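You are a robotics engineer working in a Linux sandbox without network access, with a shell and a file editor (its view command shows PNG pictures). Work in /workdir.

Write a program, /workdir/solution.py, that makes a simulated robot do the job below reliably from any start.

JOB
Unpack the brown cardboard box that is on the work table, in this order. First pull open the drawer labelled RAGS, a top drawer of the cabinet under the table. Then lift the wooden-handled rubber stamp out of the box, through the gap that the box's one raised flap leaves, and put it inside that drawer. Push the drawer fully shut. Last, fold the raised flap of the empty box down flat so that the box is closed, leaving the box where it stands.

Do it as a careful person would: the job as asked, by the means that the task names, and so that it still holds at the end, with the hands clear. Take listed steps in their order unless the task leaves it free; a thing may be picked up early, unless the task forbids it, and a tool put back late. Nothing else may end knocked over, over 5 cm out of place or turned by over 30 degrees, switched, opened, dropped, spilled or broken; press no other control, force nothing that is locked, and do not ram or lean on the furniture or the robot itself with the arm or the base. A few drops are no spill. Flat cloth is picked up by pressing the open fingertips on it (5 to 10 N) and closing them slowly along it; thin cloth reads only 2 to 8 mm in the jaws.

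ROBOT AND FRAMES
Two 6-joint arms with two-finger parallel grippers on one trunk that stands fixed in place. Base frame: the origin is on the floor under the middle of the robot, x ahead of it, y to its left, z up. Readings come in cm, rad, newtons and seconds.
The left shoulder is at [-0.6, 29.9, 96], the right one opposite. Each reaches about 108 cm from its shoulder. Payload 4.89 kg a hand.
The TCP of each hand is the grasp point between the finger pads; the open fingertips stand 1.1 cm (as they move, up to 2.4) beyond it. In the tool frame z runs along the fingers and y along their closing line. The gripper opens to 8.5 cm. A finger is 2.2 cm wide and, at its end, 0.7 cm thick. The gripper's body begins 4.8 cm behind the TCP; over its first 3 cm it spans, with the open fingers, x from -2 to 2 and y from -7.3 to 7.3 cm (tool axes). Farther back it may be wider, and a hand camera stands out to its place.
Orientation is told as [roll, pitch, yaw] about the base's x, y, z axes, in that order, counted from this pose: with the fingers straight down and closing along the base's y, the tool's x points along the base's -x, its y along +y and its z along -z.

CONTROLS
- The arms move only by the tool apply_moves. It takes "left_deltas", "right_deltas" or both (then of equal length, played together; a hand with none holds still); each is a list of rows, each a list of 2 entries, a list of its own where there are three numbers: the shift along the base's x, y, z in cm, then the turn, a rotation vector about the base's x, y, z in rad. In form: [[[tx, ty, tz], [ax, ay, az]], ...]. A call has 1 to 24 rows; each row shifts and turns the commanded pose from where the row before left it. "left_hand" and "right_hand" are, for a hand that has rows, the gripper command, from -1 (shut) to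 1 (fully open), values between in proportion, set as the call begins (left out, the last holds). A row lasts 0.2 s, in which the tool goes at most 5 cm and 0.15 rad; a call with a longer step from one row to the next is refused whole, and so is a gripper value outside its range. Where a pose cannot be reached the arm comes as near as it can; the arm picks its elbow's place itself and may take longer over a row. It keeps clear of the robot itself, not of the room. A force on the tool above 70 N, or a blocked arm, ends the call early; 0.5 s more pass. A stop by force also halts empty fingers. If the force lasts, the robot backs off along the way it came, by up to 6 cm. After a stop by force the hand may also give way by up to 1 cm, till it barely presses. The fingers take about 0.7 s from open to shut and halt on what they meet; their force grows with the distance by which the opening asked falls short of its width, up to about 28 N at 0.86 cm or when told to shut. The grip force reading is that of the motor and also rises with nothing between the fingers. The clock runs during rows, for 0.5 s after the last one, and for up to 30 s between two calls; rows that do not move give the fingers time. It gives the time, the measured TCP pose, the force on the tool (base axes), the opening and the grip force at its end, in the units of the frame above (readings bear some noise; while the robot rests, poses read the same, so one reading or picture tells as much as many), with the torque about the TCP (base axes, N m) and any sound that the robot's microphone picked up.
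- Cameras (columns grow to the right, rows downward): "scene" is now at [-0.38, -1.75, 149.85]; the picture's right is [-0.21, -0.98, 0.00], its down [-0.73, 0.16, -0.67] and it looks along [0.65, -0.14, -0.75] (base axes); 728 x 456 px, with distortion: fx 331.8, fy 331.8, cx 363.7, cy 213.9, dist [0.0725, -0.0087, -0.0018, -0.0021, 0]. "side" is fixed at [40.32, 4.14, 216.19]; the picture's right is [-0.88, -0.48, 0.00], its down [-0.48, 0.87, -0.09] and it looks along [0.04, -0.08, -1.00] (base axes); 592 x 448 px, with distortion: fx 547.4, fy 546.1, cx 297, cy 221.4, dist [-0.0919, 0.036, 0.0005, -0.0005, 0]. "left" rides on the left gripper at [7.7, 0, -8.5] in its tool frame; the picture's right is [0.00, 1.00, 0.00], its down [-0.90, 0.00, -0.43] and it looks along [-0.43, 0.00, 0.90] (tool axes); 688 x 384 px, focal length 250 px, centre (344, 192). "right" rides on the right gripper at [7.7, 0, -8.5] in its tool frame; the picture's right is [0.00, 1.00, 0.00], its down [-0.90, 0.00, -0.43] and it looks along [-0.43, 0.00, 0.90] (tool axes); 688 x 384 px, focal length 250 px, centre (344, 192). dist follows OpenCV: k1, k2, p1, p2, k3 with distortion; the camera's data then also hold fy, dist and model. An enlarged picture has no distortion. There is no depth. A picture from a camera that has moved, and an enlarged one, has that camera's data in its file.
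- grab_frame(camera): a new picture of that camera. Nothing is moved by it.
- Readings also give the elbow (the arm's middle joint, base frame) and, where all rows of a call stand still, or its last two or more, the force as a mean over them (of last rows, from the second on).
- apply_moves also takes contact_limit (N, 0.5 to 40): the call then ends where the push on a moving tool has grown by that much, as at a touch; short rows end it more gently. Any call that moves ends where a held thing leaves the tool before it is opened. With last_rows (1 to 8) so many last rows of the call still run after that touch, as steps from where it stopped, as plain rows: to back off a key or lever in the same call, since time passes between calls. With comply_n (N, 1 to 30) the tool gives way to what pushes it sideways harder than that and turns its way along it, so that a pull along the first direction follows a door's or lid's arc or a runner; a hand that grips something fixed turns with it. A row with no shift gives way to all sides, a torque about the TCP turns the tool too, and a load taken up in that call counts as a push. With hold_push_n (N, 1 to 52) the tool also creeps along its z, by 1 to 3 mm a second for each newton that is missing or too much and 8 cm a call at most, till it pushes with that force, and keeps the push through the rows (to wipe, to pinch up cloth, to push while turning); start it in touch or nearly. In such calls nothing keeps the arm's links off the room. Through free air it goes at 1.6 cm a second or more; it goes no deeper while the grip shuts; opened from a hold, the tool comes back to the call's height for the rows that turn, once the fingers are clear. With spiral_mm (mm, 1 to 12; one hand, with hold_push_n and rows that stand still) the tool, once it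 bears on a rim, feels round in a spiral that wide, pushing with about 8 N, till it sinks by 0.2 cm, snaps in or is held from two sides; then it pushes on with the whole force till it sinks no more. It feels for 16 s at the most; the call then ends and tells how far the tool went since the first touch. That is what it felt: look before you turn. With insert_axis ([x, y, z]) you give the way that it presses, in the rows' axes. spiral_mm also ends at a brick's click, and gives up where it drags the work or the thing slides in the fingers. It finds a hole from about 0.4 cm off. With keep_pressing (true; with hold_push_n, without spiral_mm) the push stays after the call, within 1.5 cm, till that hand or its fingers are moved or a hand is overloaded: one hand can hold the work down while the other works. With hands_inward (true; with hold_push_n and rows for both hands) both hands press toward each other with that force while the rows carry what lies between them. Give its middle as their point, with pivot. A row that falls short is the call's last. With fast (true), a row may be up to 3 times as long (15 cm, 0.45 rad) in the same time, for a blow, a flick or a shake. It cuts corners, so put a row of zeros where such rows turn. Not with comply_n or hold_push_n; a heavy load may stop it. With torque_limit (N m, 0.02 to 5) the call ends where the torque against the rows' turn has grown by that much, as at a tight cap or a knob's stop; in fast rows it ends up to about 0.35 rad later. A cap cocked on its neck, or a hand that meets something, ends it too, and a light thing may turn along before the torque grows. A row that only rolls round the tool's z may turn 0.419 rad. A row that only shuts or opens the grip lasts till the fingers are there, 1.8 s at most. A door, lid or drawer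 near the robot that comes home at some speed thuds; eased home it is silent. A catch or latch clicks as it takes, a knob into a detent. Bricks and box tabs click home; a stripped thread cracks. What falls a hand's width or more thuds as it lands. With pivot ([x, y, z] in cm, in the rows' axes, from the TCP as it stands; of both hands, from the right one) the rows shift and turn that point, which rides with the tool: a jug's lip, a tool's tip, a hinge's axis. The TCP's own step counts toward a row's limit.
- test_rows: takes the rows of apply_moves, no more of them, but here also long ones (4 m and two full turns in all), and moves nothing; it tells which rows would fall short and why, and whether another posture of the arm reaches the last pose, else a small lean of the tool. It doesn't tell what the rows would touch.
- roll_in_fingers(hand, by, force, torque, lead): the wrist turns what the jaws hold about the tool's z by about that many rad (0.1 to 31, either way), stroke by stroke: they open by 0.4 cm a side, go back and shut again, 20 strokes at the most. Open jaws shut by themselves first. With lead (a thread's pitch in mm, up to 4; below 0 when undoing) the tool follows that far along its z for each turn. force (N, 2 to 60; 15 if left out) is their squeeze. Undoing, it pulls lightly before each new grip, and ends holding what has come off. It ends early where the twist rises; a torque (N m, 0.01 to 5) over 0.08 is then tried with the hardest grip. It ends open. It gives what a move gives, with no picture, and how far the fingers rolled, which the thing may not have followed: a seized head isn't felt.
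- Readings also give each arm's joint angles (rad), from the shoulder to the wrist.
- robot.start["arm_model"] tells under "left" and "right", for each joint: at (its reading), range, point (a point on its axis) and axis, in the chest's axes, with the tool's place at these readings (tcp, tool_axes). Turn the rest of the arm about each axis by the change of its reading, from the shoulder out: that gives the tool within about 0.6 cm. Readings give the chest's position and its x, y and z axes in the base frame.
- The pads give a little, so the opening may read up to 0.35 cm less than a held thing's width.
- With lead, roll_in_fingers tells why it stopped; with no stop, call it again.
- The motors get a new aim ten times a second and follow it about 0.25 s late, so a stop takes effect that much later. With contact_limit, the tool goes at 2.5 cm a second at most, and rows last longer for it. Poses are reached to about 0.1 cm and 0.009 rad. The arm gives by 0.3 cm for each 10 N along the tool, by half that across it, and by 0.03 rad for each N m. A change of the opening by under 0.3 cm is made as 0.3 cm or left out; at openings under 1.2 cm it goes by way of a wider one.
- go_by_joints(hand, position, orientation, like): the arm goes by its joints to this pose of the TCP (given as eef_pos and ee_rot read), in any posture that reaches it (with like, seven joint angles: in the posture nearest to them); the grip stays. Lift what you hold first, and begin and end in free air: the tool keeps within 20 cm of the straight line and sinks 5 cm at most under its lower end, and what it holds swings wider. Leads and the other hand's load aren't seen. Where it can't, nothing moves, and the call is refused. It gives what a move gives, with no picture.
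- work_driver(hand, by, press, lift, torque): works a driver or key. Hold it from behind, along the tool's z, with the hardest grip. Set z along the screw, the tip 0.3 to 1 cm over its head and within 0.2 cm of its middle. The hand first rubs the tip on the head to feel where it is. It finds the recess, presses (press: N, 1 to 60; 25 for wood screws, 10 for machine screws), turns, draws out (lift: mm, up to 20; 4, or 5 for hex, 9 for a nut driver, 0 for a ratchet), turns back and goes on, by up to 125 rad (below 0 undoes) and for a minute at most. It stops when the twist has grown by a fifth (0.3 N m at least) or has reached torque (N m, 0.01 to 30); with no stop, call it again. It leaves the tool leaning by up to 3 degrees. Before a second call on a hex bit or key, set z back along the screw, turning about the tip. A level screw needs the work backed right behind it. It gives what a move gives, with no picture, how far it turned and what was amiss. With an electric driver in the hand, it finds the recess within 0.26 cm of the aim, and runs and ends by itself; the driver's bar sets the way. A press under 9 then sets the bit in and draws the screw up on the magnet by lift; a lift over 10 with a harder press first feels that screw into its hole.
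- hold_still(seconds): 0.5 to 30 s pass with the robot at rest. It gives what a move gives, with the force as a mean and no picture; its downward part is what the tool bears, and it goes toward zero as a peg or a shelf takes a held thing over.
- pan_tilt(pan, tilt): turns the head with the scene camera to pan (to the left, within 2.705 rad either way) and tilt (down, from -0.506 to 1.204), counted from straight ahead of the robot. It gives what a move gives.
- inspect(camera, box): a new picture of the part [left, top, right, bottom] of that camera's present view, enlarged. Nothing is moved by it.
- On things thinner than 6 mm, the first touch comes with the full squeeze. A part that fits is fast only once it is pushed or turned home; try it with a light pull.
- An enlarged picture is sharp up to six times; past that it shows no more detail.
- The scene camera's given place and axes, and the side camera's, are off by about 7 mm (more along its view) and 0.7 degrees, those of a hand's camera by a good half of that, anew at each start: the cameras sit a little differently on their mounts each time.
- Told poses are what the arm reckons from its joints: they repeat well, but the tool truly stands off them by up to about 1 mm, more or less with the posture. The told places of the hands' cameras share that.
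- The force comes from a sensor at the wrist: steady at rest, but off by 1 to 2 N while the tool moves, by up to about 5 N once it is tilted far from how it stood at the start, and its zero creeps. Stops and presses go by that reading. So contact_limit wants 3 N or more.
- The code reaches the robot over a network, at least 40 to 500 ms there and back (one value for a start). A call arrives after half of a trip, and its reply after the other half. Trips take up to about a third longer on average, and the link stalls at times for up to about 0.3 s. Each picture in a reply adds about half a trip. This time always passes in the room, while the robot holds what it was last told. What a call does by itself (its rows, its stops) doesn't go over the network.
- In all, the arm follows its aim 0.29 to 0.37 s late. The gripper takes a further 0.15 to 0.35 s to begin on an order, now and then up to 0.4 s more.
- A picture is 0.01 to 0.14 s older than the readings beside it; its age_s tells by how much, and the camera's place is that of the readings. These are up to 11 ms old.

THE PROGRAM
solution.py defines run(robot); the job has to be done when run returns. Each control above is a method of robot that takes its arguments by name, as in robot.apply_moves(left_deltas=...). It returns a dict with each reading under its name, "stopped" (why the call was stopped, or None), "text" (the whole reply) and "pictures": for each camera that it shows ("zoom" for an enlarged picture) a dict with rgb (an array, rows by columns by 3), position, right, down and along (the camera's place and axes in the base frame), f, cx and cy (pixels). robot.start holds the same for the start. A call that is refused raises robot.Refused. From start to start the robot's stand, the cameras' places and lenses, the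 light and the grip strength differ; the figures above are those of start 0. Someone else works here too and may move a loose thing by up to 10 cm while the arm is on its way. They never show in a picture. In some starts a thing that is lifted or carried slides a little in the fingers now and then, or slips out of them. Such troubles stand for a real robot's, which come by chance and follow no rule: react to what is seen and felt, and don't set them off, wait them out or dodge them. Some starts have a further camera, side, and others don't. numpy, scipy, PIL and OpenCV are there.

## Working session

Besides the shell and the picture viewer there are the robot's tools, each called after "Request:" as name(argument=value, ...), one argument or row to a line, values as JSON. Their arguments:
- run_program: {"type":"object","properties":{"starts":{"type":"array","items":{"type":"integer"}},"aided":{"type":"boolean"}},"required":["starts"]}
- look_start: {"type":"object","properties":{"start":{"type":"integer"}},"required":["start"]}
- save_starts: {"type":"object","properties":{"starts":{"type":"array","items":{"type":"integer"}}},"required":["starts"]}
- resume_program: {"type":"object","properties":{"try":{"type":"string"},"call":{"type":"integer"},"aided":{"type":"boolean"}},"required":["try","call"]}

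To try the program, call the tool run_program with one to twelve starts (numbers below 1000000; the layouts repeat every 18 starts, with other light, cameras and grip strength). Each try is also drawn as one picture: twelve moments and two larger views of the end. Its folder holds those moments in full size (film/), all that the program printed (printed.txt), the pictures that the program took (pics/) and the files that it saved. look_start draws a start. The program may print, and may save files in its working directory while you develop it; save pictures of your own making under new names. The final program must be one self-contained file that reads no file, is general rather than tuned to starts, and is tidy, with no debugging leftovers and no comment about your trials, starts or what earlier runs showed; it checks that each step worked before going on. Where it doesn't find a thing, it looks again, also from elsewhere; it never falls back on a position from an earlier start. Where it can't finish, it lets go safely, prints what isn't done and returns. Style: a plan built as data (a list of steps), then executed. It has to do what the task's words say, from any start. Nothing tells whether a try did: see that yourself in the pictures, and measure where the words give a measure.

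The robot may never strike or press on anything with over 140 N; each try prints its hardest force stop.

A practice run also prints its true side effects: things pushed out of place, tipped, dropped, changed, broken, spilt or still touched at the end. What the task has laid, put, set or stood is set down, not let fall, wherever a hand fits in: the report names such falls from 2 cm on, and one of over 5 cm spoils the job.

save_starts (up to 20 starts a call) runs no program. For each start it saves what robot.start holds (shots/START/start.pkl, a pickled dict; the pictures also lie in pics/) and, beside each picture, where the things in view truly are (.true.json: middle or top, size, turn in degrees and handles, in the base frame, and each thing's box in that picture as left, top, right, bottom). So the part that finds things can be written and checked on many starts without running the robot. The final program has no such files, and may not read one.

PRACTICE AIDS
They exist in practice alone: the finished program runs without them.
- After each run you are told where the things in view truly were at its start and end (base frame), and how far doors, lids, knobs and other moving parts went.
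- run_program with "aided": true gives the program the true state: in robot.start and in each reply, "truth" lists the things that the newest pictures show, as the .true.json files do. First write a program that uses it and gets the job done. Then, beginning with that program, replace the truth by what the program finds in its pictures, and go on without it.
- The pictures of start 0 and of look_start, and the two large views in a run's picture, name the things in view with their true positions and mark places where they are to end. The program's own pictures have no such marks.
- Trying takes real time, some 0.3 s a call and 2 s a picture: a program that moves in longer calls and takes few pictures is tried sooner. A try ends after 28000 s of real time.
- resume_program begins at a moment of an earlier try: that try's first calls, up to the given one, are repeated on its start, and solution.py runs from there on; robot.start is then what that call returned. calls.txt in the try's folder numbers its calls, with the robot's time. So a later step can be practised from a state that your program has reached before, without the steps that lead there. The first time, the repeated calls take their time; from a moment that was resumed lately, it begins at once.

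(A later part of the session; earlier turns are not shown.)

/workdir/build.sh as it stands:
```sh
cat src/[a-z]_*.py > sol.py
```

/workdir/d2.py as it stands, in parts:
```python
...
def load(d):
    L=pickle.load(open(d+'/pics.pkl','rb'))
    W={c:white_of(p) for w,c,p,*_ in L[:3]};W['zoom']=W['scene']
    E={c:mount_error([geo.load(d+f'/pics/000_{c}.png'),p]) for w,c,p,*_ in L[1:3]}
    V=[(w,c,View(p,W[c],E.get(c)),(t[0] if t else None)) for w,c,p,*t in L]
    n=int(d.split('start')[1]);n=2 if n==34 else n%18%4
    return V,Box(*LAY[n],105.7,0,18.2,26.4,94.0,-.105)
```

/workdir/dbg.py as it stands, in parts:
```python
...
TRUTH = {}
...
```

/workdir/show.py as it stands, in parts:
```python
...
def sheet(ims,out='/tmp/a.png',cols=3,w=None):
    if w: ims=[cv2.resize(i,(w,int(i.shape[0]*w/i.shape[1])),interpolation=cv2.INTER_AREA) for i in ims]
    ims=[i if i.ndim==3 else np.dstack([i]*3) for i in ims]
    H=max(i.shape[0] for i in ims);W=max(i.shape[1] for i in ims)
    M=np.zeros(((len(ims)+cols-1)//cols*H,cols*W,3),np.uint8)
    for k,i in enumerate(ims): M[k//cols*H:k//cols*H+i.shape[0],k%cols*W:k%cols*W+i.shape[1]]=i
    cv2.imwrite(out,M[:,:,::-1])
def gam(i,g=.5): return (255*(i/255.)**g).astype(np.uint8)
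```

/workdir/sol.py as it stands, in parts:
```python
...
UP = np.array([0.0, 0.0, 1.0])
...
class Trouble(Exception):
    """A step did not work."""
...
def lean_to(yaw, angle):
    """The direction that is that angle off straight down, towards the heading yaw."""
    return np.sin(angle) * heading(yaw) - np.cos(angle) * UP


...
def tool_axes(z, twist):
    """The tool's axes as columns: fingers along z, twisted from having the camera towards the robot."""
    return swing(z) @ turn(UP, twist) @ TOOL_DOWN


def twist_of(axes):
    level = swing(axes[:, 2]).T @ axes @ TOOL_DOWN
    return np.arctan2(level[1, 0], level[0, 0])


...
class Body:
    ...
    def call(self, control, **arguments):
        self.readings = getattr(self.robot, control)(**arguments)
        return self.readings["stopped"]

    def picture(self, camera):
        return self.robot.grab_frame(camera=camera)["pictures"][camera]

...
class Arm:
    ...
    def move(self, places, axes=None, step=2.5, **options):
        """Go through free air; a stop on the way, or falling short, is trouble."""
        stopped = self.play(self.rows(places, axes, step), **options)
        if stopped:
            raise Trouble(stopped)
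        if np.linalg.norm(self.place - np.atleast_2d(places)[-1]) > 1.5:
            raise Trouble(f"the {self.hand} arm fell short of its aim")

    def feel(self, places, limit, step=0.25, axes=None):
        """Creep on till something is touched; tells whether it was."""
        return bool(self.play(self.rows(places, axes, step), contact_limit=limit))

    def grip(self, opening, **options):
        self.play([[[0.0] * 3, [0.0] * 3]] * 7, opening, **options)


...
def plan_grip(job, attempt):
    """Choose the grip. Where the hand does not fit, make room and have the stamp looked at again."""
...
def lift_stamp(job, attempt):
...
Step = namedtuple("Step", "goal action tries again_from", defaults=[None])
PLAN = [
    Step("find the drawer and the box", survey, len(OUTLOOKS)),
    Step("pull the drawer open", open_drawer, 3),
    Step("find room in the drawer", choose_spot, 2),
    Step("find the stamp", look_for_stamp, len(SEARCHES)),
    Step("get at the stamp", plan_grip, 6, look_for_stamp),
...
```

```bash
cd /workdir && cat src/g_steps.py src/h_plan.py
```

```text
# ---------------------------------------------------------------- getting about

CRUISE_LEAN = np.radians(20)

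# Where to look from, try by try: the head's pan and tilt, and the place of the left hand.
OUTLOOKS = [(0.0, 0.8, [30, 29, 130]), (0.0, 0.95, [36, 33, 126]),
            (-0.5, 0.85, [30, 29, 130]), (0.5, 0.85, [30, 29, 130])]


class Job:
    """What has been found and done so far."""

    def __init__(self, robot):
        self.body = Body(robot)
        self.arms = [Arm(self.body, hand) for hand in SIDES]
        self.arm = None          # the arm that does the work
        self.handle = None       # the handle of the shut drawer
        self.home = None         # the tool's place when it holds that handle
        self.drawn = 0.0         # how far the drawer is out
        self.spot = None         # the place on the drawer's floor for the stamp
        self.box = None
        self.stamp = None
        self.grip = None

    def axes(self, twist, lean=0.0):
        """The tool's axes with the fingers down or leaning ahead, and the camera twisted to the outer side."""
        return tool_axes(lean_to(self.handle.yaw, lean), self.handle.yaw - self.arm.side * twist)

    def in_front(self, point):
        """Whether the point is on the robot's side of the table's edge."""
        return (point - self.handle.middle) @ self.handle.inward < 3.0

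    def in_box(self, point):
        return not self.in_front(point) and point[2] < self.box.z


def level_with(point, z):
    return np.array([point[0], point[1], z])


def straightened(axes):
    return tool_axes(-UP, twist_of(axes))


def fly(job, goal, twist):
    """Rise till the hand, and the stamp in it, pass over the raised flap, and go till over the goal."""
    arm, box = job.arm, job.box
    height = box.z + box.flap + 9.5
    if job.in_box(arm.place):
        arm.feel(arm.place - 2 * arm.axes[:, 2], 8, step=0.5)
        arm.feel(box.gap_middle + 3 * UP, 8, step=0.5, axes=straightened(arm.axes))
    if arm.place[2] < height - 3:
        arm.move(level_with(arm.place - job.handle.inward, height),
                 tool_axes(lean_to(job.handle.yaw, CRUISE_LEAN), twist_of(arm.axes)))
    arm.move(level_with(goal, height), job.axes(twist, CRUISE_LEAN))


def go_before_table(job, goal, axes, **options):
    """Go to a place in front of the table, over the raised flap and the open drawer."""
    arm, clear = job.arm, job.handle.z + 22
    if not job.in_front(arm.place):
        fly(job, goal, SQUARE)
    arm.move([level_with(point, max(point[2], clear)) for point in (arm.place, goal)], axes, **options)
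    if goal[2] < clear:
        arm.move(goal)


def stand_back(job, pan, place):
    """Take both hands up beside the head's view, open and looking at the table."""
    arguments = {}
    for arm in job.arms:
        yaw = pan - 0.5 * arm.side
        rows = arm.rows(np.multiply(place, [1, arm.side, 1]), tool_axes(lean_to(yaw, 0.55), yaw), count=22)
        arguments.update({arm.hand + "_deltas": rows, arm.hand + "_hand": 1.0})
    stopped = job.body.call("apply_moves", **arguments)
    if stopped:
        raise Trouble(stopped)


def put_down(job):
    """Lower the held stamp till a second touch shows that it stands on something, and let go."""
    arm, before = job.arm, np.inf
    while before - arm.place[2] > 0.3:
        before = arm.place[2]
        touched = arm.feel(level_with(arm.place, job.spot[2] - 1), 3.5)
        if not arm.holding:
            raise Trouble("the stamp has slipped out of the fingers")
        if not touched:
            raise Trouble("nothing was felt under the stamp")
    arm.grip(arm.opening + (0.8 if job.in_box(arm.place) else 2.2))


def survey(job, attempt):
    """Find the labelled drawer and the box from afar, and choose the arm."""
    body = job.body
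    pan, tilt, place = OUTLOOKS[attempt]
    stand_back(job, pan, place)
    body.call("pan_tilt", pan=pan, tilt=tilt)
    head, *hands = body.first_views()
    for ends in sorted(handle_candidates(head), key=lambda ends: ends[:, 1].mean()):
        guess = handle_at(head, ends, head.place[2] - 70)
        if label_match(body.zoom(label_window(ends, head)), guess, LABEL) > 0.5:
            break
    else:
        raise Trouble(f"no drawer labelled {LABEL} is in sight")
    job.handle = range_handle(head, ends, hands)
    job.box = find_box([head, *hands], job.handle.yaw)
    if job.box is None:
        raise Trouble("no cardboard box is in sight")
    job.arm = max(job.arms, key=lambda arm: arm.side * job.box.gap_middle[1])


def withdraw(job, attempt):
    stand_back(job, 0.0, OUTLOOKS[0][2])


# ---------------------------------------------------------------- working the drawer

HANDLE_LEAN = np.radians(42)
HANDLE_OPENING = 4.2
PULL = 22.0


def sight_handle(job, guess, stations):
    """Measure the handle in close views, taken at these leans and distances."""
    views = []
    for lean, back in stations:
        place, axes = guess.middle - back * lean_to(guess.yaw, lean), job.axes(SQUARE, min(lean, HANDLE_LEAN))
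        if views:
            job.arm.move(place, axes)
        else:
            go_before_table(job, place, axes, opening=HANDLE_OPENING)
        views.append(job.arm.view())
    handle, share = fit_handle(guess, views)
    if share < 0.7:
        raise Trouble("the handle does not show where it should be")
    return handle


def find_drawer_again(job):
    """Measure from above how far the drawer is out."""
    handle = sight_handle(job, job.handle.pulled(job.drawn), [(0.2, 26), (0.55, 22)])
    job.drawn = (job.handle.middle - handle.middle) @ job.handle.inward


def take_handle(job, place):
    arm, axes = job.arm, job.axes(SQUARE, HANDLE_LEAN)
    if np.linalg.norm(arm.place - place) > 20:
        go_before_table(job, place - 5 * axes[:, 2], axes, opening=HANDLE_OPENING)
    else:
        arm.move(place - 5 * axes[:, 2], axes)
    arm.feel(place, 8, step=0.5)
    arm.grip(0, comply_n=3)
    if not arm.holding or arm.opening > 3:
        let_go_of_handle(job)
        raise Trouble("the fingers missed the handle")


def let_go_of_handle(job):
    job.arm.grip(HANDLE_OPENING)
    job.arm.move(job.arm.place - 4 * job.arm.axes[:, 2])


def open_drawer(job, attempt):
    arm = job.arm
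    if job.home is None:
        job.handle = sight_handle(job, job.handle, [(0.55 - 0.1 * attempt, 24), (1.1, 17 + attempt)])
        take_handle(job, job.handle.middle + 0.55 * UP)
        job.home = arm.place
    else:
        find_drawer_again(job)
        take_handle(job, job.home - job.drawn * job.handle.inward)
    arm.play(arm.rows(job.home - PULL * job.handle.inward, step=1.5), comply_n=6)
    held, way = arm.holding, job.home - arm.place
    job.drawn = np.linalg.norm(way)
    let_go_of_handle(job)
    if not held or job.drawn < PULL - 4:
        raise Trouble("the drawer did not come out far enough")
    job.handle = job.handle._replace(yaw=np.arctan2(way[1], way[0]))


def choose_spot(job, attempt):
    """Pick a free place on the drawer's floor, as near its front as the hand fits."""
    handle = job.handle
    middle = handle.pulled(job.drawn - 14).middle - 6 * UP
    go_before_table(job, middle + 36 * UP + 5 * job.arm.side * handle.along, job.axes(SQUARE))
    job.spot = freest(job.arm.view(), middle + np.outer(span(0.6 * handle.half, 0.5), handle.along))


def shut_drawer(job, attempt):
    """Ease the drawer home by its handle, till it stops where it was first taken."""
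    arm, inward = job.arm, job.handle.inward
    if attempt:
        find_drawer_again(job)
    take_handle(job, job.home - job.drawn * inward)
    arm.play(arm.rows(job.home - 1.5 * inward, step=1.5), comply_n=6)
    home = arm.feel(job.home + 1.5 * inward, 10) and arm.holding
    job.drawn = (job.home - arm.place) @ inward
    let_go_of_handle(job)
    if not home or job.drawn > 0.4:
        raise Trouble("the drawer did not go fully home")


# ---------------------------------------------------------------- working the box

WIDE_FOLD = -0.8


def look_at_box(job, attempt, free=("x", "y", "yaw", "fold")):
    """Measure the box in two views from above, and once more if it has been moved. Gives the views."""
    arm = job.arm
    for _ in range(3):
        before, views = job.box, []
        for ahead, aside in ((-5 + attempt, 6), (0, -4)):
            fly(job, before.gap_middle + before.axes @ [ahead, arm.side * aside, 0], SQUARE)
            views.append(arm.view())
        box, fit = max((refine_box(guess, views, free) for guess in (before, follow_box(before, views))),
                       key=lambda fit: fit[1])
        print("box", np.round(box, 2).tolist(), round(fit, 2))
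        if fit < 0.22:
            raise Trouble("the box does not show clearly")
        job.box = box
        if np.linalg.norm(box.gap_middle - before.gap_middle) < 4:
            break
    return views


def bend_flap_back(job):
    """Push the raised flap outward with the shut fingertips, so that the hand can lean and go deeper."""
    arm, box = job.arm, job.box
    arm.move(box.gap_middle + box.flap * UP, job.axes(0), opening=0)
    tips = [box.place(box.on_flap(box.flap - 1.7, fold, -1.4)) for fold in np.linspace(box.fold, WIDE_FOLD, 6)]
    arm.move(np.array(tips) + tip_reach(0) * UP, step=0.7)
    arm.move(box.gap_middle + box.flap * UP)
    job.box = box._replace(fold=WIDE_FOLD)


def fold_flap(job, attempt):
    """Push the flap over along its arc with the shut fingertips, and press it flat."""
    look_at_box(job, attempt)
    arm, box = job.arm, job.box

    def tip_at(fold, off):
        lean = np.interp(fold, [-1.0, -0.1, 0.2, 0.5, 0.9, 1.2, 1.5], np.radians([75, 50, 50, 45, 35, 20, 10]))
        axes = tool_axes(lean_to(box.yaw, lean), box.yaw)
        return box.place(box.on_flap(0.75 * box.flap, fold, off)) - tip_reach(0) * axes[:, 2], axes

    near, axes = tip_at(box.fold, 2.5)
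    fly(job, near - 6 * axes[:, 2], SQUARE)
    arm.move(near - 6 * axes[:, 2], axes, opening=0)
    for fold in np.linspace(box.fold, 1.48, int(max(1.48 - box.fold, 0) / 0.35) + 2):
        arm.move(*tip_at(fold, 1), step=1)
    touched = arm.feel(tip_at(np.pi / 2, -1)[0], 4, step=0.2)
    over_lid = arm.place[2] - tip_reach(0) - box.z
    arm.move(arm.place + 10 * UP)
    job.box = box._replace(fold=np.pi / 2)
    print("flap left up", touched, over_lid)
    if not touched or over_lid > 1.2:
        raise Trouble("the flap did not go down flat")


def see_box_closed(job, attempt):
    views = look_at_box(job, attempt)
    job.box = max((job.box._replace(fold=fold) for fold in np.arange(-1.0, 1.6, 0.05)),
                  key=lambda box: top_match(box, views, 1.5))
    if job.box.fold < 1.4:
        raise Trouble("the flap has come up again")


# ---------------------------------------------------------------- moving the stamp

def views_from(job, places, axes, **options):
    views = []
    for place in places:
        job.arm.move(place, axes, **options)
        views.append(job.arm.view())
    return views


def search_box(job, above, places, twist):
    views = above[-1:] + views_from(job, job.box.gap_middle + places @ job.box.axes.T, job.axes(twist), opening=4.7)
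    box = job.box
    spots = box.place(grid(np.arange(1.5, box.flap + 8, 0.35), span(box.gap_half + 8, 0.35), [0.5 - box.height]))
    return find_stamp(views, spots, box, slack=1.6 if job.stamp is None else 0.4)


def search_gap(job, above):
    return search_box(job, above, np.array([[0, 0, 10.3], [0, 0, 3.3]]), DIAGONAL)


def search_under_lid(job, above):
    return search_box(job, above, np.array([[5, -3, 4], [5, 3, 4]]), 0.0)


def search_lid(job, above):
    box = job.box
    return find_stamp(above, box.place(grid(np.arange(0, box.depth, 0.35), span(box.half, 0.35), [0.0])), None)


def search_drawer(job, above):
    side, along = job.arm.side, job.handle.along
    go_before_table(job, job.spot + 28 * UP, job.axes(SQUARE))
    views = views_from(job, [job.spot + 28 * UP + aside * side * along for aside in (-6, 4, 14)], job.axes(SQUARE))
    spots = job.spot + grid(span(9, 0.35), span(2 * job.handle.half, 0.35), [0.0]) @ turn(UP, job.handle.yaw).T
    return find_stamp(views, spots, None, slack=0.8)


# Where to look for the stamp, try by try; the last two are for one that has slipped on its way.
SEARCHES = [search_gap, search_under_lid, search_lid, search_drawer]


def look_for_stamp(job, attempt):
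    if job.arm.holding:
        put_down(job)
    first_sight = job.stamp is None
    above = look_at_box(job, attempt, ("x", "y", "yaw", "fold") + ("z", "half", "depth") * first_sight)
    stamp, fit = SEARCHES[attempt % 2 if first_sight else attempt](job, above)
    print("stamp", np.round(stamp[:4], 2).tolist(), stamp.rest, round(fit, 2))
    if fit < 0.3:
        raise Trouble("the stamp is not in sight")
    if first_sight:
        job.box = job.box._replace(bottom=stamp.ground - 0.4)
    job.stamp = stamp


def draw_stamp_nearer(job):
    """Press lightly on the lying stamp with the shut fingertips, and slide it towards the gap's middle."""
    arm, box = job.arm, job.box
    drag = best_drag(job.stamp, box, arm.side) if job.stamp.rest != "upright" else None
    if drag is None:
        raise Trouble("the stamp is out of the hand's reach")
    (start, first), (end, last) = drag
    print("drag", np.round([start, first[:, 2], end, last[:, 2]], 2).tolist(), round(twist_of(first), 2))
    arm.move(box.gap_middle + 5 * UP, straightened(first), opening=0)
    arm.move(start - STAND_OFF * first[:, 2], first, step=0.8)
    if arm.feel(start + 0.8 * first[:, 2], 3.5):
        arm.play(arm.rows(arm.place + end - start, last, step=0.4), hold_push_n=3)


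def plan_grip(job, attempt):
    """Choose the grip. Where the hand does not fit, make room and have the stamp looked at again."""
    box, stamp, side = job.box, job.stamp, job.arm.side
    in_drawer = job.in_front(stamp.knob)
    room_at = partial(room_in_drawer, job.handle, job.drawn) if in_drawer else partial(room_in_box, box, side)
    job.grip = best_grip(stamp, box.yaw, side, room_at)
    g = job.grip; print("grip", np.round([g.place, g.axes[:, 2]], 2).tolist(), round(twist_of(g.axes), 2), g.opening, round(g.room, 2))
    if job.grip.room < 0.1 and not in_drawer and box.fold > WIDE_FOLD + 0.25:
        bend_flap_back(job)
        raise Trouble("the flap was in the way")
    if job.grip.room < -0.15:
        if job.in_box(stamp.knob):
            draw_stamp_nearer(job)
        raise Trouble("the hand had no room")


def lift_stamp(job, attempt):
    arm, box, grip = job.arm, job.box, job.grip
    stand_off = grip.place - STAND_OFF * grip.axes[:, 2]
    if job.in_box(job.stamp.knob):
        entry, axes = box.gap_middle + 3.3 * UP, job.axes(SQUARE)
        mouth = box.gap_middle + gap_shift(job.stamp, grip, axes, box)
        way_out = [(grip.place - grip.axes[:, 2], grip.axes), (mouth - 2 * UP, axes), (mouth + 8.5 * UP, axes)]
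    else:
        entry = stand_off + 10 * UP
        way_out = [(stand_off, grip.axes), (entry, straightened(grip.axes))]
    arm.move(entry, straightened(grip.axes), opening=grip.opening)
    arm.move(stand_off, grip.axes, step=0.8)
    arm.feel(grip.place, 4, step=0.35)
    if np.linalg.norm(arm.place - grip.place) > 1.0:
        raise Trouble("the hand met something on its way to the stamp")
    arm.grip(0)
    if not arm.holding or abs(arm.opening - grip.width) > 0.6:
        arm.grip(grip.opening)
        raise Trouble("the fingers missed the stamp")
    for place, axes in way_out:
        caught = arm.feel(place, 8, step=0.5, axes=axes)
        if not arm.holding:
            raise Trouble("the stamp has slipped out of the fingers")
        if caught:
            raise Trouble("the stamp has caught on something")


def set_stamp_down(job, attempt):
    arm = job.arm
    go_before_table(job, job.spot + 11 * UP, job.axes(DIAGONAL))
    put_down(job)
    job.spot = level_with(arm.place, min(job.spot[2], arm.place[2] - 2))
    arm.move(arm.place + 14 * UP)


def see_stamp_in_drawer(job, attempt):
    along = job.arm.side * job.handle.along
    views = views_from(job, [job.spot + (22 + 3 * attempt) * UP + aside * along for aside in (-4, 5)], job.axes(SQUARE))
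    spots = job.spot + grid(*[span(4 + 3 * attempt, 0.35)] * 2, [0.0])
    stamp, fit = find_stamp(views, spots, None, slack=2.4)
    print("placed", np.round(stamp[:4], 2).tolist(), stamp.rest, round(fit, 2))
    if fit < 0.3:
        raise Trouble("the stamp does not show in the drawer")


# ---------------------------------------------------------------- the plan

# A step may fail so many times in a row; after a failure the plan goes on from again_from.
Step = namedtuple("Step", "goal action tries again_from", defaults=[None])

PLAN = [
    Step("find the drawer and the box", survey, len(OUTLOOKS)),
    Step("pull the drawer open", open_drawer, 3),
    Step("find room in the drawer", choose_spot, 2),
    Step("find the stamp", look_for_stamp, len(SEARCHES)),
    Step("get at the stamp", plan_grip, 6, look_for_stamp),
    Step("lift the stamp out of the box", lift_stamp, 6, look_for_stamp),
    Step("set the stamp down in the drawer", set_stamp_down, 4, look_for_stamp),
    Step("see that the stamp is in the drawer", see_stamp_in_drawer, 3),
    Step("push the drawer shut", shut_drawer, 3),
    Step("fold the flap down", fold_flap, 3),
    Step("see that the box is closed", see_box_closed, 3, fold_flap),
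    Step("take the hands clear", withdraw, 2),
]


def execute(plan, job, setbacks):
    """Do the steps in their order, again where they fail. Gives the steps that are not done."""
    actions = [step.action for step in plan]
    failures = [0] * len(plan)
    index = 0
    while index < len(plan):
        step = plan[index]
        try:
            step.action(job, failures[index])
        except setbacks as trouble:
            print(f"Trouble trying to {step.goal}: {trouble}")
            failures[index] += 1
            if failures[index] == step.tries:
                break
            index = actions.index(step.again_from or step.action)
        else:
            failures[index] = 0
            index += 1
    return plan[index:]


def let_go(job, attempt):
    """Free the working hand of whatever it holds, and lift it clear."""
    arm = job.arm
    if arm is None:
        return
    if arm.holding and arm.opening < 1.55:
        let_go_of_handle(job)
    elif arm.holding:
        put_down(job)
    fly(job, arm.place, SQUARE)


RETREAT = [
    Step("let go safely", let_go, 2),
    Step("take the hands clear", withdraw, 2),
]


def run(robot):
    job, setbacks = Job(robot), (Trouble, robot.Refused)
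    undone = execute(PLAN, job, setbacks)
    if undone:
        execute(RETREAT, job, setbacks)
        print("Not done:", "; ".join(step.goal for step in undone))
    else:
        print("The job is done.")
```

```bash
cd /workdir && sh build.sh && cat sol.py dbg.py > solution.py && python -c "import solution"
```

```text
(no output)
```

Request:
run_program(
  starts=[35,36,37,38],
)

```text
start 35: the program ran to its end; ended at 176 s after 76 calls; force stops 0; side effects: none; picture: runs/017_start35/film.png
truly, at the start (base frame, cm): rag drawer middle [74.4, 5.5, 80.0], slid to 0.0 (shut 0.0, open 40.0); rubber stamp middle [74.0, 4.0, 98.5], turned 0.0 degrees; cardboard box front flap middle [66.1, 4.0, 112.2], turned to 6.0 degrees (shut -90.0, open 60.0)
truly, at the end (base frame, cm): rag drawer middle [74.4, 5.5, 80.0], slid to -0.0 (shut 0.0, open 40.0); rubber stamp middle [70.4, 3.6, 79.6], turned 0.0 degrees; cardboard box front flap middle [73.4, 4.0, 105.7], turned to -90.0 degrees (shut -90.0, open 60.0)
truly, parts that move: rag drawer slides from 0 (shut) to 400 (open) mm: 0 at the start, 0 to 219 on the way, -0 at the end; cardboard box front flap turns from -90 (shut) to 60 (open) degrees: 6 at the start, -90 to 6 on the way, -90 at the end; cardboard box left flap turns from -90 (shut) to 60 (open) degrees: -90 at the start, -90 to -90 on the way, -90 at the end; cardboard box right flap turns from -90 (shut) to 60 (open) degrees: -90 at the start, -90 to -90 on the way, -90 at the end; cardboard box back flap turns from -90 (shut) to 60 (open) degrees: -90 at the start, -90 to -90 on the way, -90 at the end; card drawer slides from 0 (shut) to 400 (open) mm: 0 at the start, 0 to 0 on the way, 0 at the end
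The job is done.

start 36: the program ran to its end; ended at 173 s after 77 calls; force stops 0; side effects: none; picture: runs/017_start36/film.png
truly, at the start (base frame, cm): rag drawer middle [69.4, -4.5, 80.0], slid to 0.0 (shut 0.0, open 40.0); rubber stamp middle [69.0, -6.0, 98.5], turned 0.0 degrees; cardboard box front flap middle [61.1, -6.0, 112.2], turned to 6.0 degrees (shut -90.0, open 60.0); cardboard box right flap middle [75.0, -17.6, 105.2], turned to -90.0 degrees (shut -90.0, open 60.0)
truly, at the end (base frame, cm): rag drawer middle [69.4, -4.5, 80.0], slid to -0.0 (shut 0.0, open 40.0); rubber stamp middle [65.2, -4.8, 79.6], turned 3.0 degrees; cardboard box front flap middle [68.4, -6.0, 105.7], turned to -90.0 degrees (shut -90.0, open 60.0)
truly, parts that move: rag drawer slides from 0 (shut) to 400 (open) mm: 0 at the start, 0 to 218.4 on the way, -0 at the end; cardboard box front flap turns from -90 (shut) to 60 (open) degrees: 6 at the start, -90 to 6 on the way, -90 at the end; cardboard box right flap turns from -90 (shut) to 60 (open) degrees: -90 at the start, -90 to -90 on the way, -90 at the end; cardboard box left flap turns from -90 (shut) to 60 (open) degrees: -90 at the start, -90 to -90 on the way, -90 at the end; cardboard box back flap turns from -90 (shut) to 60 (open) degrees: -90 at the start, -90 to -90 on the way, -90 at the end; card drawer slides from 0 (shut) to 400 (open) mm: 0 at the start, 0 to 0 on the way, 0 at the end
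The job is done.

start 37: the program ran to its end; ended at 170 s after 78 calls; force stops 0; side effects: none; picture: runs/017_start37/film.png
truly, at the start (base frame, cm): rag drawer middle [64.4, -4.5, 80.0], slid to 0.0 (shut 0.0, open 40.0); rubber stamp middle [64.0, -6.0, 98.5], turned 0.0 degrees; cardboard box front flap middle [56.1, -6.0, 112.2], turned to 6.0 degrees (shut -90.0, open 60.0); cardboard box left flap middle [70.0, 5.6, 105.2], turned to -90.0 degrees (shut -90.0, open 60.0)
truly, at the end (base frame, cm): rag drawer middle [64.4, -4.5, 80.0], slid to 0.0 (shut 0.0, open 40.0); rubber stamp middle [60.4, -4.7, 79.6], turned 0.0 degrees; cardboard box front flap middle [63.4, -6.0, 105.7], turned to -90.0 degrees (shut -90.0, open 60.0)
truly, parts that move: rag drawer slides from 0 (shut) to 400 (open) mm: 0 at the start, 0 to 218 on the way, 0 at the end; cardboard box front flap turns from -90 (shut) to 60 (open) degrees: 6 at the start, -90 to 6 on the way, -90 at the end; cardboard box left flap turns from -90 (shut) to 60 (open) degrees: -90 at the start, -90 to -90 on the way, -90 at the end; cardboard box right flap turns from -90 (shut) to 60 (open) degrees: -90 at the start, -90 to -90 on the way, -90 at the end; cardboard box back flap turns from -90 (shut) to 60 (open) degrees: -90 at the start, -90 to -90 on the way, -90 at the end; card drawer slides from 0 (shut) to 400 (open) mm: 0 at the start, 0 to 0 on the way, 0 at the end
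The job is done.

start 38: the program ran to its end; ended at 171 s after 76 calls; force stops 0; side effects: none; picture: runs/017_start38/film.png
truly, at the start (base frame, cm): rag drawer middle [74.4, -4.5, 80.0], slid to 0.0 (shut 0.0, open 40.0); rubber stamp middle [74.0, -6.0, 98.5], turned 0.0 degrees; cardboard box front flap middle [66.1, -6.0, 112.2], turned to 6.0 degrees (shut -90.0, open 60.0)
truly, at the end (base frame, cm): rag drawer middle [74.4, -4.5, 80.0], slid to 0.0 (shut 0.0, open 40.0); rubber stamp middle [70.4, -5.3, 79.6], turned 1.0 degrees; cardboard box front flap middle [73.4, -6.0, 105.7], turned to -90.0 degrees (shut -90.0, open 60.0)
truly, parts that move: rag drawer slides from 0 (shut) to 400 (open) mm: 0 at the start, 0 to 219.5 on the way, 0 at the end; cardboard box front flap turns from -90 (shut) to 60 (open) degrees: 6 at the start, -90 to 6 on the way, -90 at the end; cardboard box left flap turns from -90 (shut) to 60 (open) degrees: -90 at the start, -90 to -90 on the way, -90 at the end; cardboard box right flap turns from -90 (shut) to 60 (open) degrees: -90 at the start, -90 to -90 on the way, -90 at the end; cardboard box back flap turns from -90 (shut) to 60 (open) degrees: -90 at the start, -90 to -90 on the way, -90 at the end; card drawer slides from 0 (shut) to 400 (open) mm: 0 at the start, 0 to 0 on the way, 0 at the end
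The job is done.
```

```bash
cd /workdir && cp sol.py good_017.py && cat > stage3.py <<'EOF'


_done = []
def upset(job, attempt):
    """practice only: put the stamp out of place, once"""
    if _done: return
    _done.append(1)
    arm, box = job.arm, job.box
    rng = np.random.default_rng(int(abs(job.box.x * 1e4)))
    plan_grip(job, 0); lift_stamp(job, 0)
    arm.move(box.gap_middle + 0.5 * UP, step=.8)
    ang = rng.uniform(-np.pi, np.pi)
    lean = rng.uniform(.25, .55) * (1 if abs(np.sin(ang)) > .6 else .6)
    tw = twist_of(job.grip.axes) + rng.uniform(-.4, .4)
    arm.feel(box.gap_middle + [rng.normal(0, .5), rng.normal(0, .5), -1.0], 6, step=.7, axes=tool_axes(-UP, twist_of(job.grip.axes)))
    arm.feel(arm.place + [0, 0, 1.0], 6, step=.7, axes=tool_axes(lean_to(ang, lean), tw))
    arm.grip(4.0)
    job.body.call("hold_still", seconds=1)
    job.body.picture(arm.hand)
    t = TRUTH.get('rubber stamp', {})
    print('# upset', round(ang, 2), round(lean, 2), t.get('centre'), t.get('yaw'), t.get('tilt'), 'gap', np.round(box.gap_middle, 1))
    raise Trouble("staged drop")
PLAN.insert(4, Step("upset", upset, 2, look_for_stamp))
EOF
cat sol.py stage3.py dbg.py > solution.py && python -c "import solution"
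```

```text
(no output)
```

Request:
run_program(
  starts=[0,1,2,3,4,5],
  aided=true,
)

```text
start 0: the program ran to its end; ended at 562 s after 252 calls; force stops 0; side effects: stamp was dropped, not set down; rubber stamp was let fall 6 cm into its place; picture: runs/018_start0/film.png
truly, at the start (base frame, cm): rag drawer middle [69.4, -4.5, 80.0], slid to 0.0 (shut 0.0, open 40.0); rubber stamp middle [69.0, -6.0, 98.5], turned 0.0 degrees; cardboard box front flap middle [61.1, -6.0, 112.2], turned to 6.0 degrees (shut -90.0, open 60.0); cardboard box right flap middle [75.0, -17.6, 105.2], turned to -90.0 degrees (shut -90.0, open 60.0); cardboard box left flap middle [75.0, 5.6, 105.2], turned to -90.0 degrees (shut -90.0, open 60.0)
truly, at the end (base frame, cm): rag drawer middle [47.6, -4.5, 80.0], slid to 21.81 (shut 0.0, open 40.0); rubber stamp middle [69.3, -0.5, 96.2], turned -3.0 degrees; rag drawer top [57.2, -4.5, 75.7], turned 0.0 degrees; cardboard box front flap middle [61.1, -6.0, 112.2], turned to 6.0 degrees (shut -90.0, open 60.0)
truly, parts that move: rag drawer slides from 0 (shut) to 400 (open) mm: 0 at the start, 0 to 218.1 on the way, 218.1 at the end; cardboard box front flap turns from -90 (shut) to 60 (open) degrees: 6 at the start, 6 to 6 on the way, 6 at the end; cardboard box right flap turns from -90 (shut) to 60 (open) degrees: -90 at the start, -90 to -90 on the way, -90 at the end; cardboard box left flap turns from -90 (shut) to 60 (open) degrees: -90 at the start, -90 to -90 on the way, -90 at the end; cardboard box back flap turns from -90 (shut) to 60 (open) degrees: -90 at the start, -90 to -90 on the way, -90 at the end; card drawer slides from 0 (shut) to 400 (open) mm: 0 at the start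, 0 to 0 on the way, 0 at the end
# upset
Trouble trying to upset: staged drop
Trouble trying to find the stamp: the stamp is not in sight
Trouble trying to find the stamp: the stamp is not in sight
Trouble trying to find the stamp: the stamp is not in sight
Trouble trying to lift the stamp out of the box: the hand met something on its way to the stamp
Trouble trying to find the stamp: the stamp is not in sight
Trouble trying to find the stamp: the stamp is not in sight
Trouble trying to find the stamp: the stamp is not in sight
Trouble trying to lift the stamp out of the box: the hand met something on its way to the stamp
Trouble trying to find the stamp: the stamp is not in sight
Trouble trying to find the stamp: the stamp is not in sight
Trouble trying to find the stamp: the stamp is not in sight
Trouble trying to lift the stamp out of the box: the hand met something on its way to the stamp
Trouble trying to find the stamp: the stamp is not in sight
Trouble trying to find the stamp: the stamp is not in sight
Trouble trying to find the stamp: the stamp is not in sight
Trouble trying to lift the stamp out of the box: the hand met something on its way to the stamp
Trouble trying to find the stamp: the stamp is not in sight
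Trouble trying to find the stamp: the stamp is not in sight
Trouble trying to find the stamp: the stamp is not in sight
Trouble trying to lift the stamp out of the box: the hand met something on its way to the stamp
Trouble trying to lift the stamp out of the box: the fingers missed the stamp
Not done:

start 1: the program ran to its end; ended at 210 s after 100 calls; force stops 0; side effects: none; picture: runs/018_start1/film.png
truly, at the start (base frame, cm): rag drawer middle [64.4, -4.5, 80.0], slid to 0.0 (shut 0.0, open 40.0); rubber stamp middle [64.0, -6.0, 98.5], turned 0.0 degrees; cardboard box front flap middle [56.1, -6.0, 112.2], turned to 6.0 degrees (shut -90.0, open 60.0); cardboard box left flap middle [70.0, 5.6, 105.2], turned to -90.0 degrees (shut -90.0, open 60.0)
truly, at the end (base frame, cm): rag drawer middle [64.4, -4.5, 80.0], slid to 0.0 (shut 0.0, open 40.0); rubber stamp middle [59.7, -4.7, 79.7], turned 5.0 degrees; cardboard box front flap middle [63.4, -6.0, 105.7], turned to -90.0 degrees (shut -90.0, open 60.0)
truly, parts that move: rag drawer slides from 0 (shut) to 400 (open) mm: 0 at the start, 0 to 218.9 on the way, 0 at the end; cardboard box front flap turns from -90 (shut) to 60 (open) degrees: 6 at the start, -90 to 7.4 on the way, -90 at the end; cardboard box left flap turns from -90 (shut) to 60 (open) degrees: -90 at the start, -90 to -90 on the way, -90 at the end; cardboard box right flap turns from -90 (shut) to 60 (open) degrees: -90 at the start, -90 to -90 on the way, -90 at the end; cardboard box back flap turns from -90 (shut) to 60 (open) degrees: -90 at the start, -90 to -90 on the way, -90 at the end; card drawer slides from 0 (shut) to 400 (open) mm: 0 at the start, 0 to 0 on the way, 0 at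 the end
# upset
Trouble trying to upset: staged drop
The job is done.

start 2: the program ran to its end; ended at 278 s after 137 calls; force stops 0; side effects: none; picture: runs/018_start2/film.png
truly, at the start (base frame, cm): rag drawer middle [74.4, -4.5, 80.0], slid to 0.0 (shut 0.0, open 40.0); rubber stamp middle [74.0, -6.0, 98.5], turned 0.0 degrees; cardboard box front flap middle [66.1, -6.0, 112.2], turned to 6.0 degrees (shut -90.0, open 60.0)
truly, at the end (base frame, cm): rag drawer middle [52.5, -4.5, 80.0], slid to 21.89 (shut 0.0, open 40.0); rubber stamp middle [70.7, -11.4, 96.2], turned 6.0 degrees; rag drawer top [62.1, -4.5, 75.7], turned 0.0 degrees; cardboard box front flap middle [64.9, -6.0, 112.0], turned to 16.6 degrees (shut -90.0, open 60.0)
truly, parts that move: rag drawer slides from 0 (shut) to 400 (open) mm: 0 at the start, 0 to 218.9 on the way, 218.9 at the end; cardboard box front flap turns from -90 (shut) to 60 (open) degrees: 6 at the start, 6 to 16.6 on the way, 16.6 at the end; cardboard box left flap turns from -90 (shut) to 60 (open) degrees: -90 at the start, -90 to -90 on the way, -90 at the end; cardboard box right flap turns from -90 (shut) to 60 (open) degrees: -90 at the start, -90 to -90 on the way, -90 at the end; cardboard box back flap turns from -90 (shut) to 60 (open) degrees: -90 at the start, -90 to -90 on the way, -90 at the end; card drawer slides from 0 (shut) to 400 (open) mm: 0 at the start, 0 to 0 on the way, 0 at the end
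# upset
Trouble trying to upset: staged drop
Trouble trying to lift the stamp out of the box: the stamp has slipped out of the fingers
Trouble trying to find the stamp: the stamp is not in sight
Trouble trying to find the stamp: the stamp is not in sight
Trouble trying to find the stamp: the stamp is not in sight
Trouble trying to lift the stamp out of the box: the hand met something on its way to the stamp
Trouble trying to find the stamp: the stamp is not in sight
Trouble trying to find the stamp: the stamp is not in sight
Trouble trying to find the stamp: the stamp is not in sight
Trouble trying to find the stamp: the stamp is not in sight
Not done:

start 3: the program ran to its end; ended at 185 s after 81 calls; force stops 0; side effects: stamp was dropped, not set down; rubber stamp was let fall 7 cm into its place; picture: runs/018_start3/film.png
truly, at the start (base frame, cm): rag drawer middle [74.4, 5.5, 80.0], slid to 0.0 (shut 0.0, open 40.0); rubber stamp middle [74.0, 4.0, 98.5], turned 0.0 degrees; cardboard box front flap middle [66.1, 4.0, 112.2], turned to 6.0 degrees (shut -90.0, open 60.0)
truly, at the end (base frame, cm): rag drawer middle [52.4, 5.5, 80.0], slid to 21.98 (shut 0.0, open 40.0); rubber stamp middle [73.7, 8.3, 96.2], turned 14.0 degrees; rag drawer top [62.0, 5.5, 75.7], turned 0.0 degrees; cardboard box front flap middle [65.8, 4.0, 112.2], turned to 8.6 degrees (shut -90.0, open 60.0)
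truly, parts that move: rag drawer slides from 0 (shut) to 400 (open) mm: 0 at the start, 0 to 219.8 on the way, 219.8 at the end; cardboard box front flap turns from -90 (shut) to 60 (open) degrees: 6 at the start, 6 to 8.6 on the way, 8.6 at the end; cardboard box left flap turns from -90 (shut) to 60 (open) degrees: -90 at the start, -90 to -90 on the way, -90 at the end; cardboard box right flap turns from -90 (shut) to 60 (open) degrees: -90 at the start, -90 to -90 on the way, -90 at the end; cardboard box back flap turns from -90 (shut) to 60 (open) degrees: -90 at the start, -90 to -90 on the way, -90 at the end; card drawer slides from 0 (shut) to 400 (open) mm: 0 at the start, 0 to 0 on the way, 0 at the end
# upset
Trouble trying to upset: staged drop
Trouble trying to find the stamp: the stamp is not in sight
Trouble trying to find the stamp: the stamp is not in sight
Trouble trying to find the stamp: the stamp is not in sight
Trouble trying to find the stamp: the stamp is not in sight
Not done:

start 4: the program ran to its end; ended at 142 s after 74 calls; force stops 0; side effects: none; picture: runs/018_start4/film.png
truly, at the start (base frame, cm): rag drawer middle [69.4, -4.5, 80.0], slid to 0.0 (shut 0.0, open 40.0); rubber stamp middle [69.0, -6.0, 98.5], turned 0.0 degrees; cardboard box front flap middle [61.1, -6.0, 112.2], turned to 6.0 degrees (shut -90.0, open 60.0)
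truly, at the end (base frame, cm): rag drawer middle [47.5, -4.5, 80.0], slid to 21.84 (shut 0.0, open 40.0); rubber stamp middle [67.0, -10.9, 96.2], turned -33.0 degrees; rag drawer top [57.2, -4.5, 75.7], turned 0.0 degrees; cardboard box front flap middle [61.1, -6.0, 112.2], turned to 6.0 degrees (shut -90.0, open 60.0)
truly, parts that move: rag drawer slides from 0 (shut) to 400 (open) mm: 0 at the start, 0 to 218.4 on the way, 218.4 at the end; cardboard box front flap turns from -90 (shut) to 60 (open) degrees: 6 at the start, 6 to 6 on the way, 6 at the end; cardboard box left flap turns from -90 (shut) to 60 (open) degrees: -90 at the start, -90 to -90 on the way, -90 at the end; cardboard box right flap turns from -90 (shut) to 60 (open) degrees: -90 at the start, -90 to -90 on the way, -90 at the end; cardboard box back flap turns from -90 (shut) to 60 (open) degrees: -90 at the start, -90 to -90 on the way, -90 at the end; card drawer slides from 0 (shut) to 400 (open) mm: 0 at the start, 0 to 0 on the way, 0 at the end
Trouble trying to upset: the stamp has slipped out of the fingers
Trouble trying to find the stamp: the stamp is not in sight
Trouble trying to find the stamp: the stamp is not in sight
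Trouble trying to find the stamp: the stamp is not in sight
Trouble trying to find the stamp: the stamp is not in sight
Not done:

start 5: the program ran to its end; ended at 205 s after 102 calls; force stops 0; side effects: none; picture: runs/018_start5/film.png
truly, at the start (base frame, cm): rag drawer middle [64.4, -4.5, 80.0], slid to 0.0 (shut 0.0, open 40.0); rubber stamp middle [64.0, -6.0, 98.5], turned 0.0 degrees; cardboard box front flap middle [56.1, -6.0, 112.2], turned to 6.0 degrees (shut -90.0, open 60.0); cardboard box left flap middle [70.0, 5.6, 105.2], turned to -90.0 degrees (shut -90.0, open 60.0); cardboard box right flap middle [70.0, -17.6, 105.2], turned to -90.0 degrees (shut -90.0, open 60.0)
truly, at the end (base frame, cm): rag drawer middle [64.4, -4.5, 80.0], slid to 0.0 (shut 0.0, open 40.0); rubber stamp middle [60.4, -4.7, 79.6], turned 29.0 degrees; cardboard box front flap middle [63.4, -6.0, 105.7], turned to -90.0 degrees (shut -90.0, open 60.0)
truly, parts that move: rag drawer slides from 0 (shut) to 400 (open) mm: 0 at the start, 0 to 219.3 on the way, 0 at the end; cardboard box front flap turns from -90 (shut) to 60 (open) degrees: 6 at the start, -90 to 17.8 on the way, -90 at the end; cardboard box left flap turns from -90 (shut) to 60 (open) degrees: -90 at the start, -90 to -90 on the way, -90 at the end; cardboard box right flap turns from -90 (shut) to 60 (open) degrees: -90 at the start, -90 to -90 on the way, -90 at the end; cardboard box back flap turns from -90 (shut) to 60 (open) degrees: -90 at the start, -90 to -90 on the way, -90 at the end; card drawer slides from 0 (shut) to 400 (open) mm: 0 at the start, 0 to 0 on the way, 0 at the end
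# upset
Trouble trying to upset: staged drop
The job is done.
```

```bash
cd /workdir && for s in 4 3 0 2; do echo == $s; grep -E "^(stamp|grip|box|Trouble|#|drag)|TRUE stamp" runs/018_start$s/log.txt | cut -c1-210 | head -24; done; cat show.py; cat d2.py
```

```text
== 4
   TRUE stamp{'centre': [69.0, -6.0, 98.5], 'yaw': 0.0, 'tilt': 0, 'handles': [[69.0, -6.0, 100.7]]}
box [61.99, -6.16, 105.69, -0.0, 18.19, 26.54, 94.45, -0.13] 0.48
stamp [69.06, -5.96, 100.62, 3.09] upright 0.43
grip [[69.06, -5.96, 100.82], [0.0, 0.0, -1.0]] 2.16 4.7 0.43
Trouble trying to upset: the stamp has slipped out of the fingers
   TRUE stamp{'centre': [67.0, -10.9, 96.2], 'yaw': -33.0, 'tilt': 89, 'handles': [[65.8, -12.7, 96.2]]}
box [61.97, -6.13, 105.69, -0.0, 18.19, 26.54, 94.07, -0.13] 0.48
stamp [66.54, -8.02, 96.06, 2.93] on its side 0.27
Trouble trying to find the stamp: the stamp is not in sight
box [61.94, -6.14, 105.69, -0.01, 18.19, 26.54, 94.07, -0.1] 0.49
stamp [80.69, -11.38, 95.8, 1.98] on its end 0.2
Trouble trying to find the stamp: the stamp is not in sight
box [61.96, -6.07, 105.69, -0.01, 18.19, 26.54, 94.07, -0.1] 0.46
stamp [64.76, -0.05, 106.37, 4.95] on its end 0.22
Trouble trying to find the stamp: the stamp is not in sight
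box [61.95, -6.16, 105.69, -0.0, 18.19, 26.54, 94.07, -0.13] 0.47
stamp [40.01, -17.1, 78.33, 5.91] on its end 0.22
Trouble trying to find the stamp: the stamp is not in sight
== 3
   TRUE stamp{'centre': [74.0, 4.0, 98.5], 'yaw': 0.0, 'tilt': 0, 'handles': [[74.0, 4.0, 100.7]]}
box [66.86, 4.28, 105.32, -0.0, 18.26, 26.68, 94.65, -0.12] 0.5
stamp [74.05, 4.08, 100.48, 0.07] upright 0.42
grip [[74.05, 4.08, 100.68], [0.0, 0.0, -1.0]] -2.17 4.7 0.46
   TRUE stamp{'centre': [73.7, 8.3, 96.2], 'yaw': 14.0, 'tilt': 89, 'handles': [[73.2, 10.5, 96.2]]}
# upset 0.88 0.43 [73.7, 8.3, 96.2] 14.0 89 gap [ 73.5   4.3 105.3]
Trouble trying to upset: staged drop
box [66.84, 4.24, 105.32, -0.0, 18.26, 26.68, 93.93, -0.14] 0.49
stamp [76.16, 8.76, 100.15, 0.37] upright 0.29
Trouble trying to find the stamp: the stamp is not in sight
box [66.84, 4.28, 105.32, -0.0, 18.26, 26.68, 93.93, -0.16] 0.5
stamp [86.04, 3.57, 95.24, 4.04] on its end 0.2
Trouble trying to find the stamp: the stamp is not in sight
box [66.83, 4.22, 105.32, 0.0, 18.26, 26.68, 93.93, -0.13] 0.47
stamp [71.73, 7.48, 110.78, 0.05] upright 0.25
Trouble trying to find the stamp: the stamp is not in sight
box [66.83, 4.24, 105.32, 0.0, 18.26, 26.68, 93.93, -0.13] 0.45
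stamp [44.65, -6.9, 78.14, -0.07] on its end 0.28
Trouble trying to find the stamp: the stamp is not in sight
== 0
   TRUE stamp{'centre': [69.0, -6.0, 98.5], 'yaw': 0.0, 'tilt': 0, 'handles': [[69.0, -6.0, 100.7]]}
box [61.89, -6.13, 105.68, -0.0, 18.19, 26.56, 94.63, -0.12] 0.52
stamp [69.02, -5.88, 100.47, 3.09] upright 0.45
grip [[69.02, -5.88, 100.67], [0.0, 0.0, -1.0]] 2.16 4.7 0.29
   TRUE stamp{'centre': [69.3, -0.5, 96.2], 'yaw': -3.0, 'tilt': 89, 'handles': [[69.4, 1.6, 96.2]]}
# upset -2.86 0.3 [69.3, -0.5, 96.2] -3.0 89 gap [ 68.5  -6.1 105.7]
Trouble trying to upset: staged drop
box [61.87, -6.09, 105.68, -0.01, 18.19, 26.56, 93.92, -0.09] 0.5
stamp [66.97, -0.65, 96.64, 0.87] on its end 0.25
Trouble trying to find the stamp: the stamp is not in sight
box [61.87, -6.06, 105.68, -0.01, 18.19, 26.56, 93.92, -0.09] 0.5
stamp [80.06, -10.91, 96.89, 3.2] on its end 0.22
Trouble trying to find the stamp: the stamp is not in sight
box [61.9, -6.1, 105.68, -0.0, 18.19, 26.56, 93.92, -0.12] 0.49
stamp [70.4, -3.16, 106.36, 3.11] on its end 0.29
Trouble trying to find the stamp: the stamp is not in sight
box [61.9, -6.08, 105.68, -0.01, 18.19, 26.56, 93.92, -0.12] 0.49
stamp [39.89, -16.91, 78.22, 0.06] on its end 0.32
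grip [[40.11, -17.1, 79.38], [-0.19, 0.16, -0.97]] 2.58 4.0 0.51
Trouble trying to lift the stamp out of the box: the hand met something on its way to the stamp
box [61.89, -6.06, 105.68, -0.01, 18.19, 26.56, 93.92, -0.09] 0.5
stamp [66.98, -0.27, 95.9, 0.65] on its end 0.22
Trouble trying to find the stamp: the stamp is not in sight
box [61.89, -6.04, 105.68, -0.01, 18.19, 26.56, 93.92, -0.09] 0.5
== 2
   TRUE stamp{'centre': [74.0, -6.0, 98.5], 'yaw': 0.0, 'tilt': 0, 'handles': [[74.0, -6.0, 100.7]]}
box [66.95, -6.07, 105.74, -0.0, 18.19, 26.56, 94.56, -0.12] 0.5
stamp [74.08, -5.95, 100.71, 3.07] upright 0.43
grip [[74.08, -5.95, 100.91], [0.0, 0.0, -1.0]] 2.16 4.7 0.48
   TRUE stamp{'centre': [74.6, -4.8, 98.5], 'yaw': 9.0, 'tilt': 0, 'handles': [[74.6, -4.8, 100.7]]}
# upset 0.26 0.16 [74.6, -4.8, 98.5] 9.0 0 gap [ 73.6  -6.1 105.7]
Trouble trying to upset: staged drop
box [66.95, -5.99, 105.74, -0.01, 18.19, 26.56, 94.16, -0.3] 0.48
stamp [74.65, -4.66, 100.58, 3.27] upright 0.44
grip [[74.63, -4.67, 100.77], [0.09, 0.08, -0.99]] 2.02 4.7 0.26
Trouble trying to lift the stamp out of the box: the stamp has slipped out of the fingers
   TRUE stamp{'centre': [70.7, -11.4, 96.2], 'yaw': 6.0, 'tilt': 89, 'handles': [[70.9, -13.6, 96.2]]}
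box [66.92, -6.04, 105.74, -0.0, 18.19, 26.56, 94.16, -0.3] 0.47
stamp [70.05, -10.55, 96.42, 1.24] on its end 0.26
Trouble trying to find the stamp: the stamp is not in sight
box [66.92, -6.05, 105.74, -0.0, 18.19, 26.56, 94.16, -0.27] 0.46
stamp [85.48, -10.97, 96.15, 4.54] on its end 0.22
Trouble trying to find the stamp: the stamp is not in sight
box [66.93, -6.0, 105.74, -0.01, 18.19, 26.56, 94.16, -0.27] 0.45
stamp [68.68, -12.48, 106.92, 1.65] on its end 0.26
Trouble trying to find the stamp: the stamp is not in sight
box [66.96, -6.04, 105.74, -0.0, 18.19, 26.56, 94.16, -0.3] 0.44
stamp [44.82, -16.89, 78.27, 0.03] on its end 0.31
grip [[45.04, -17.08, 79.43], [-0.19, 0.16, -0.97]] 2.58 4.0 0.57
import sys,pickle,numpy as np,cv2
def sheet(ims,out='/tmp/a.png',cols=3,w=None):
    if w: ims=[cv2.resize(i,(w,int(i.shape[0]*w/i.shape[1])),interpolation=cv2.INTER_AREA) for i in ims]
    ims=[i if i.ndim==3 else np.dstack([i]*3) for i in ims]
    H=max(i.shape[0] for i in ims);W=max(i.shape[1] for i in ims)
    M=np.zeros(((len(ims)+cols-1)//cols*H,cols*W,3),np.uint8)
    for k,i in enumerate(ims): M[k//cols*H:k//cols*H+i.shape[0],k%cols*W:k%cols*W+i.shape[1]]=i
    cv2.imwrite(out,M[:,:,::-1])
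def gam(i,g=.5): return (255*(i/255.)**g).astype(np.uint8)
import pickle,glob,numpy as np,geo,re,json
from sol import *
np.set_printoptions(precision=2,suppress=True,linewidth=200)
LAY={0:(61.8,-6),1:(56.8,-6),2:(66.8,-6),3:(66.8,4)}
def load(d):
    L=pickle.load(open(d+'/pics.pkl','rb'))
    W={c:white_of(p) for w,c,p,*_ in L[:3]};W['zoom']=W['scene']
    E={c:mount_error([geo.load(d+f'/pics/000_{c}.png'),p]) for w,c,p,*_ in L[1:3]}
    V=[(w,c,View(p,W[c],E.get(c)),(t[0] if t else None)) for w,c,p,*t in L]
    n=int(d.split('start')[1]);n=2 if n==34 else n%18%4
    return V,Box(*LAY[n],105.7,0,18.2,26.4,94.0,-.105)
```

```bash
cd /workdir && cat > t.py <<'EOF'
from show import *
ims=[]
for s in (4,3):
    L=pickle.load(open(f'runs/018_start{s}/pics.pkl','rb'))
    idx=[i for i,l in enumerate(L) if l[0]=='look_for_stamp']
    print(idx)
    k=idx[4:]
    for i in (k[1],k[2],k[3]): ims.append(gam(L[i][2]['rgb'],.6))
    for i in (k[6],k[7],k[0]): ims.append(gam(L[i][2]['rgb'],.6))
sheet(ims,cols=3,w=600)
EOF
python t.py
```

```text
[8, 9, 10, 11, 12, 13, 14, 15, 16, 17, 18, 19, 20, 21, 22, 23, 24, 25, 26]
[9, 10, 11, 12, 14, 15, 16, 17, 18, 19, 20, 21, 22, 23, 24, 25, 26, 27, 28]
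```

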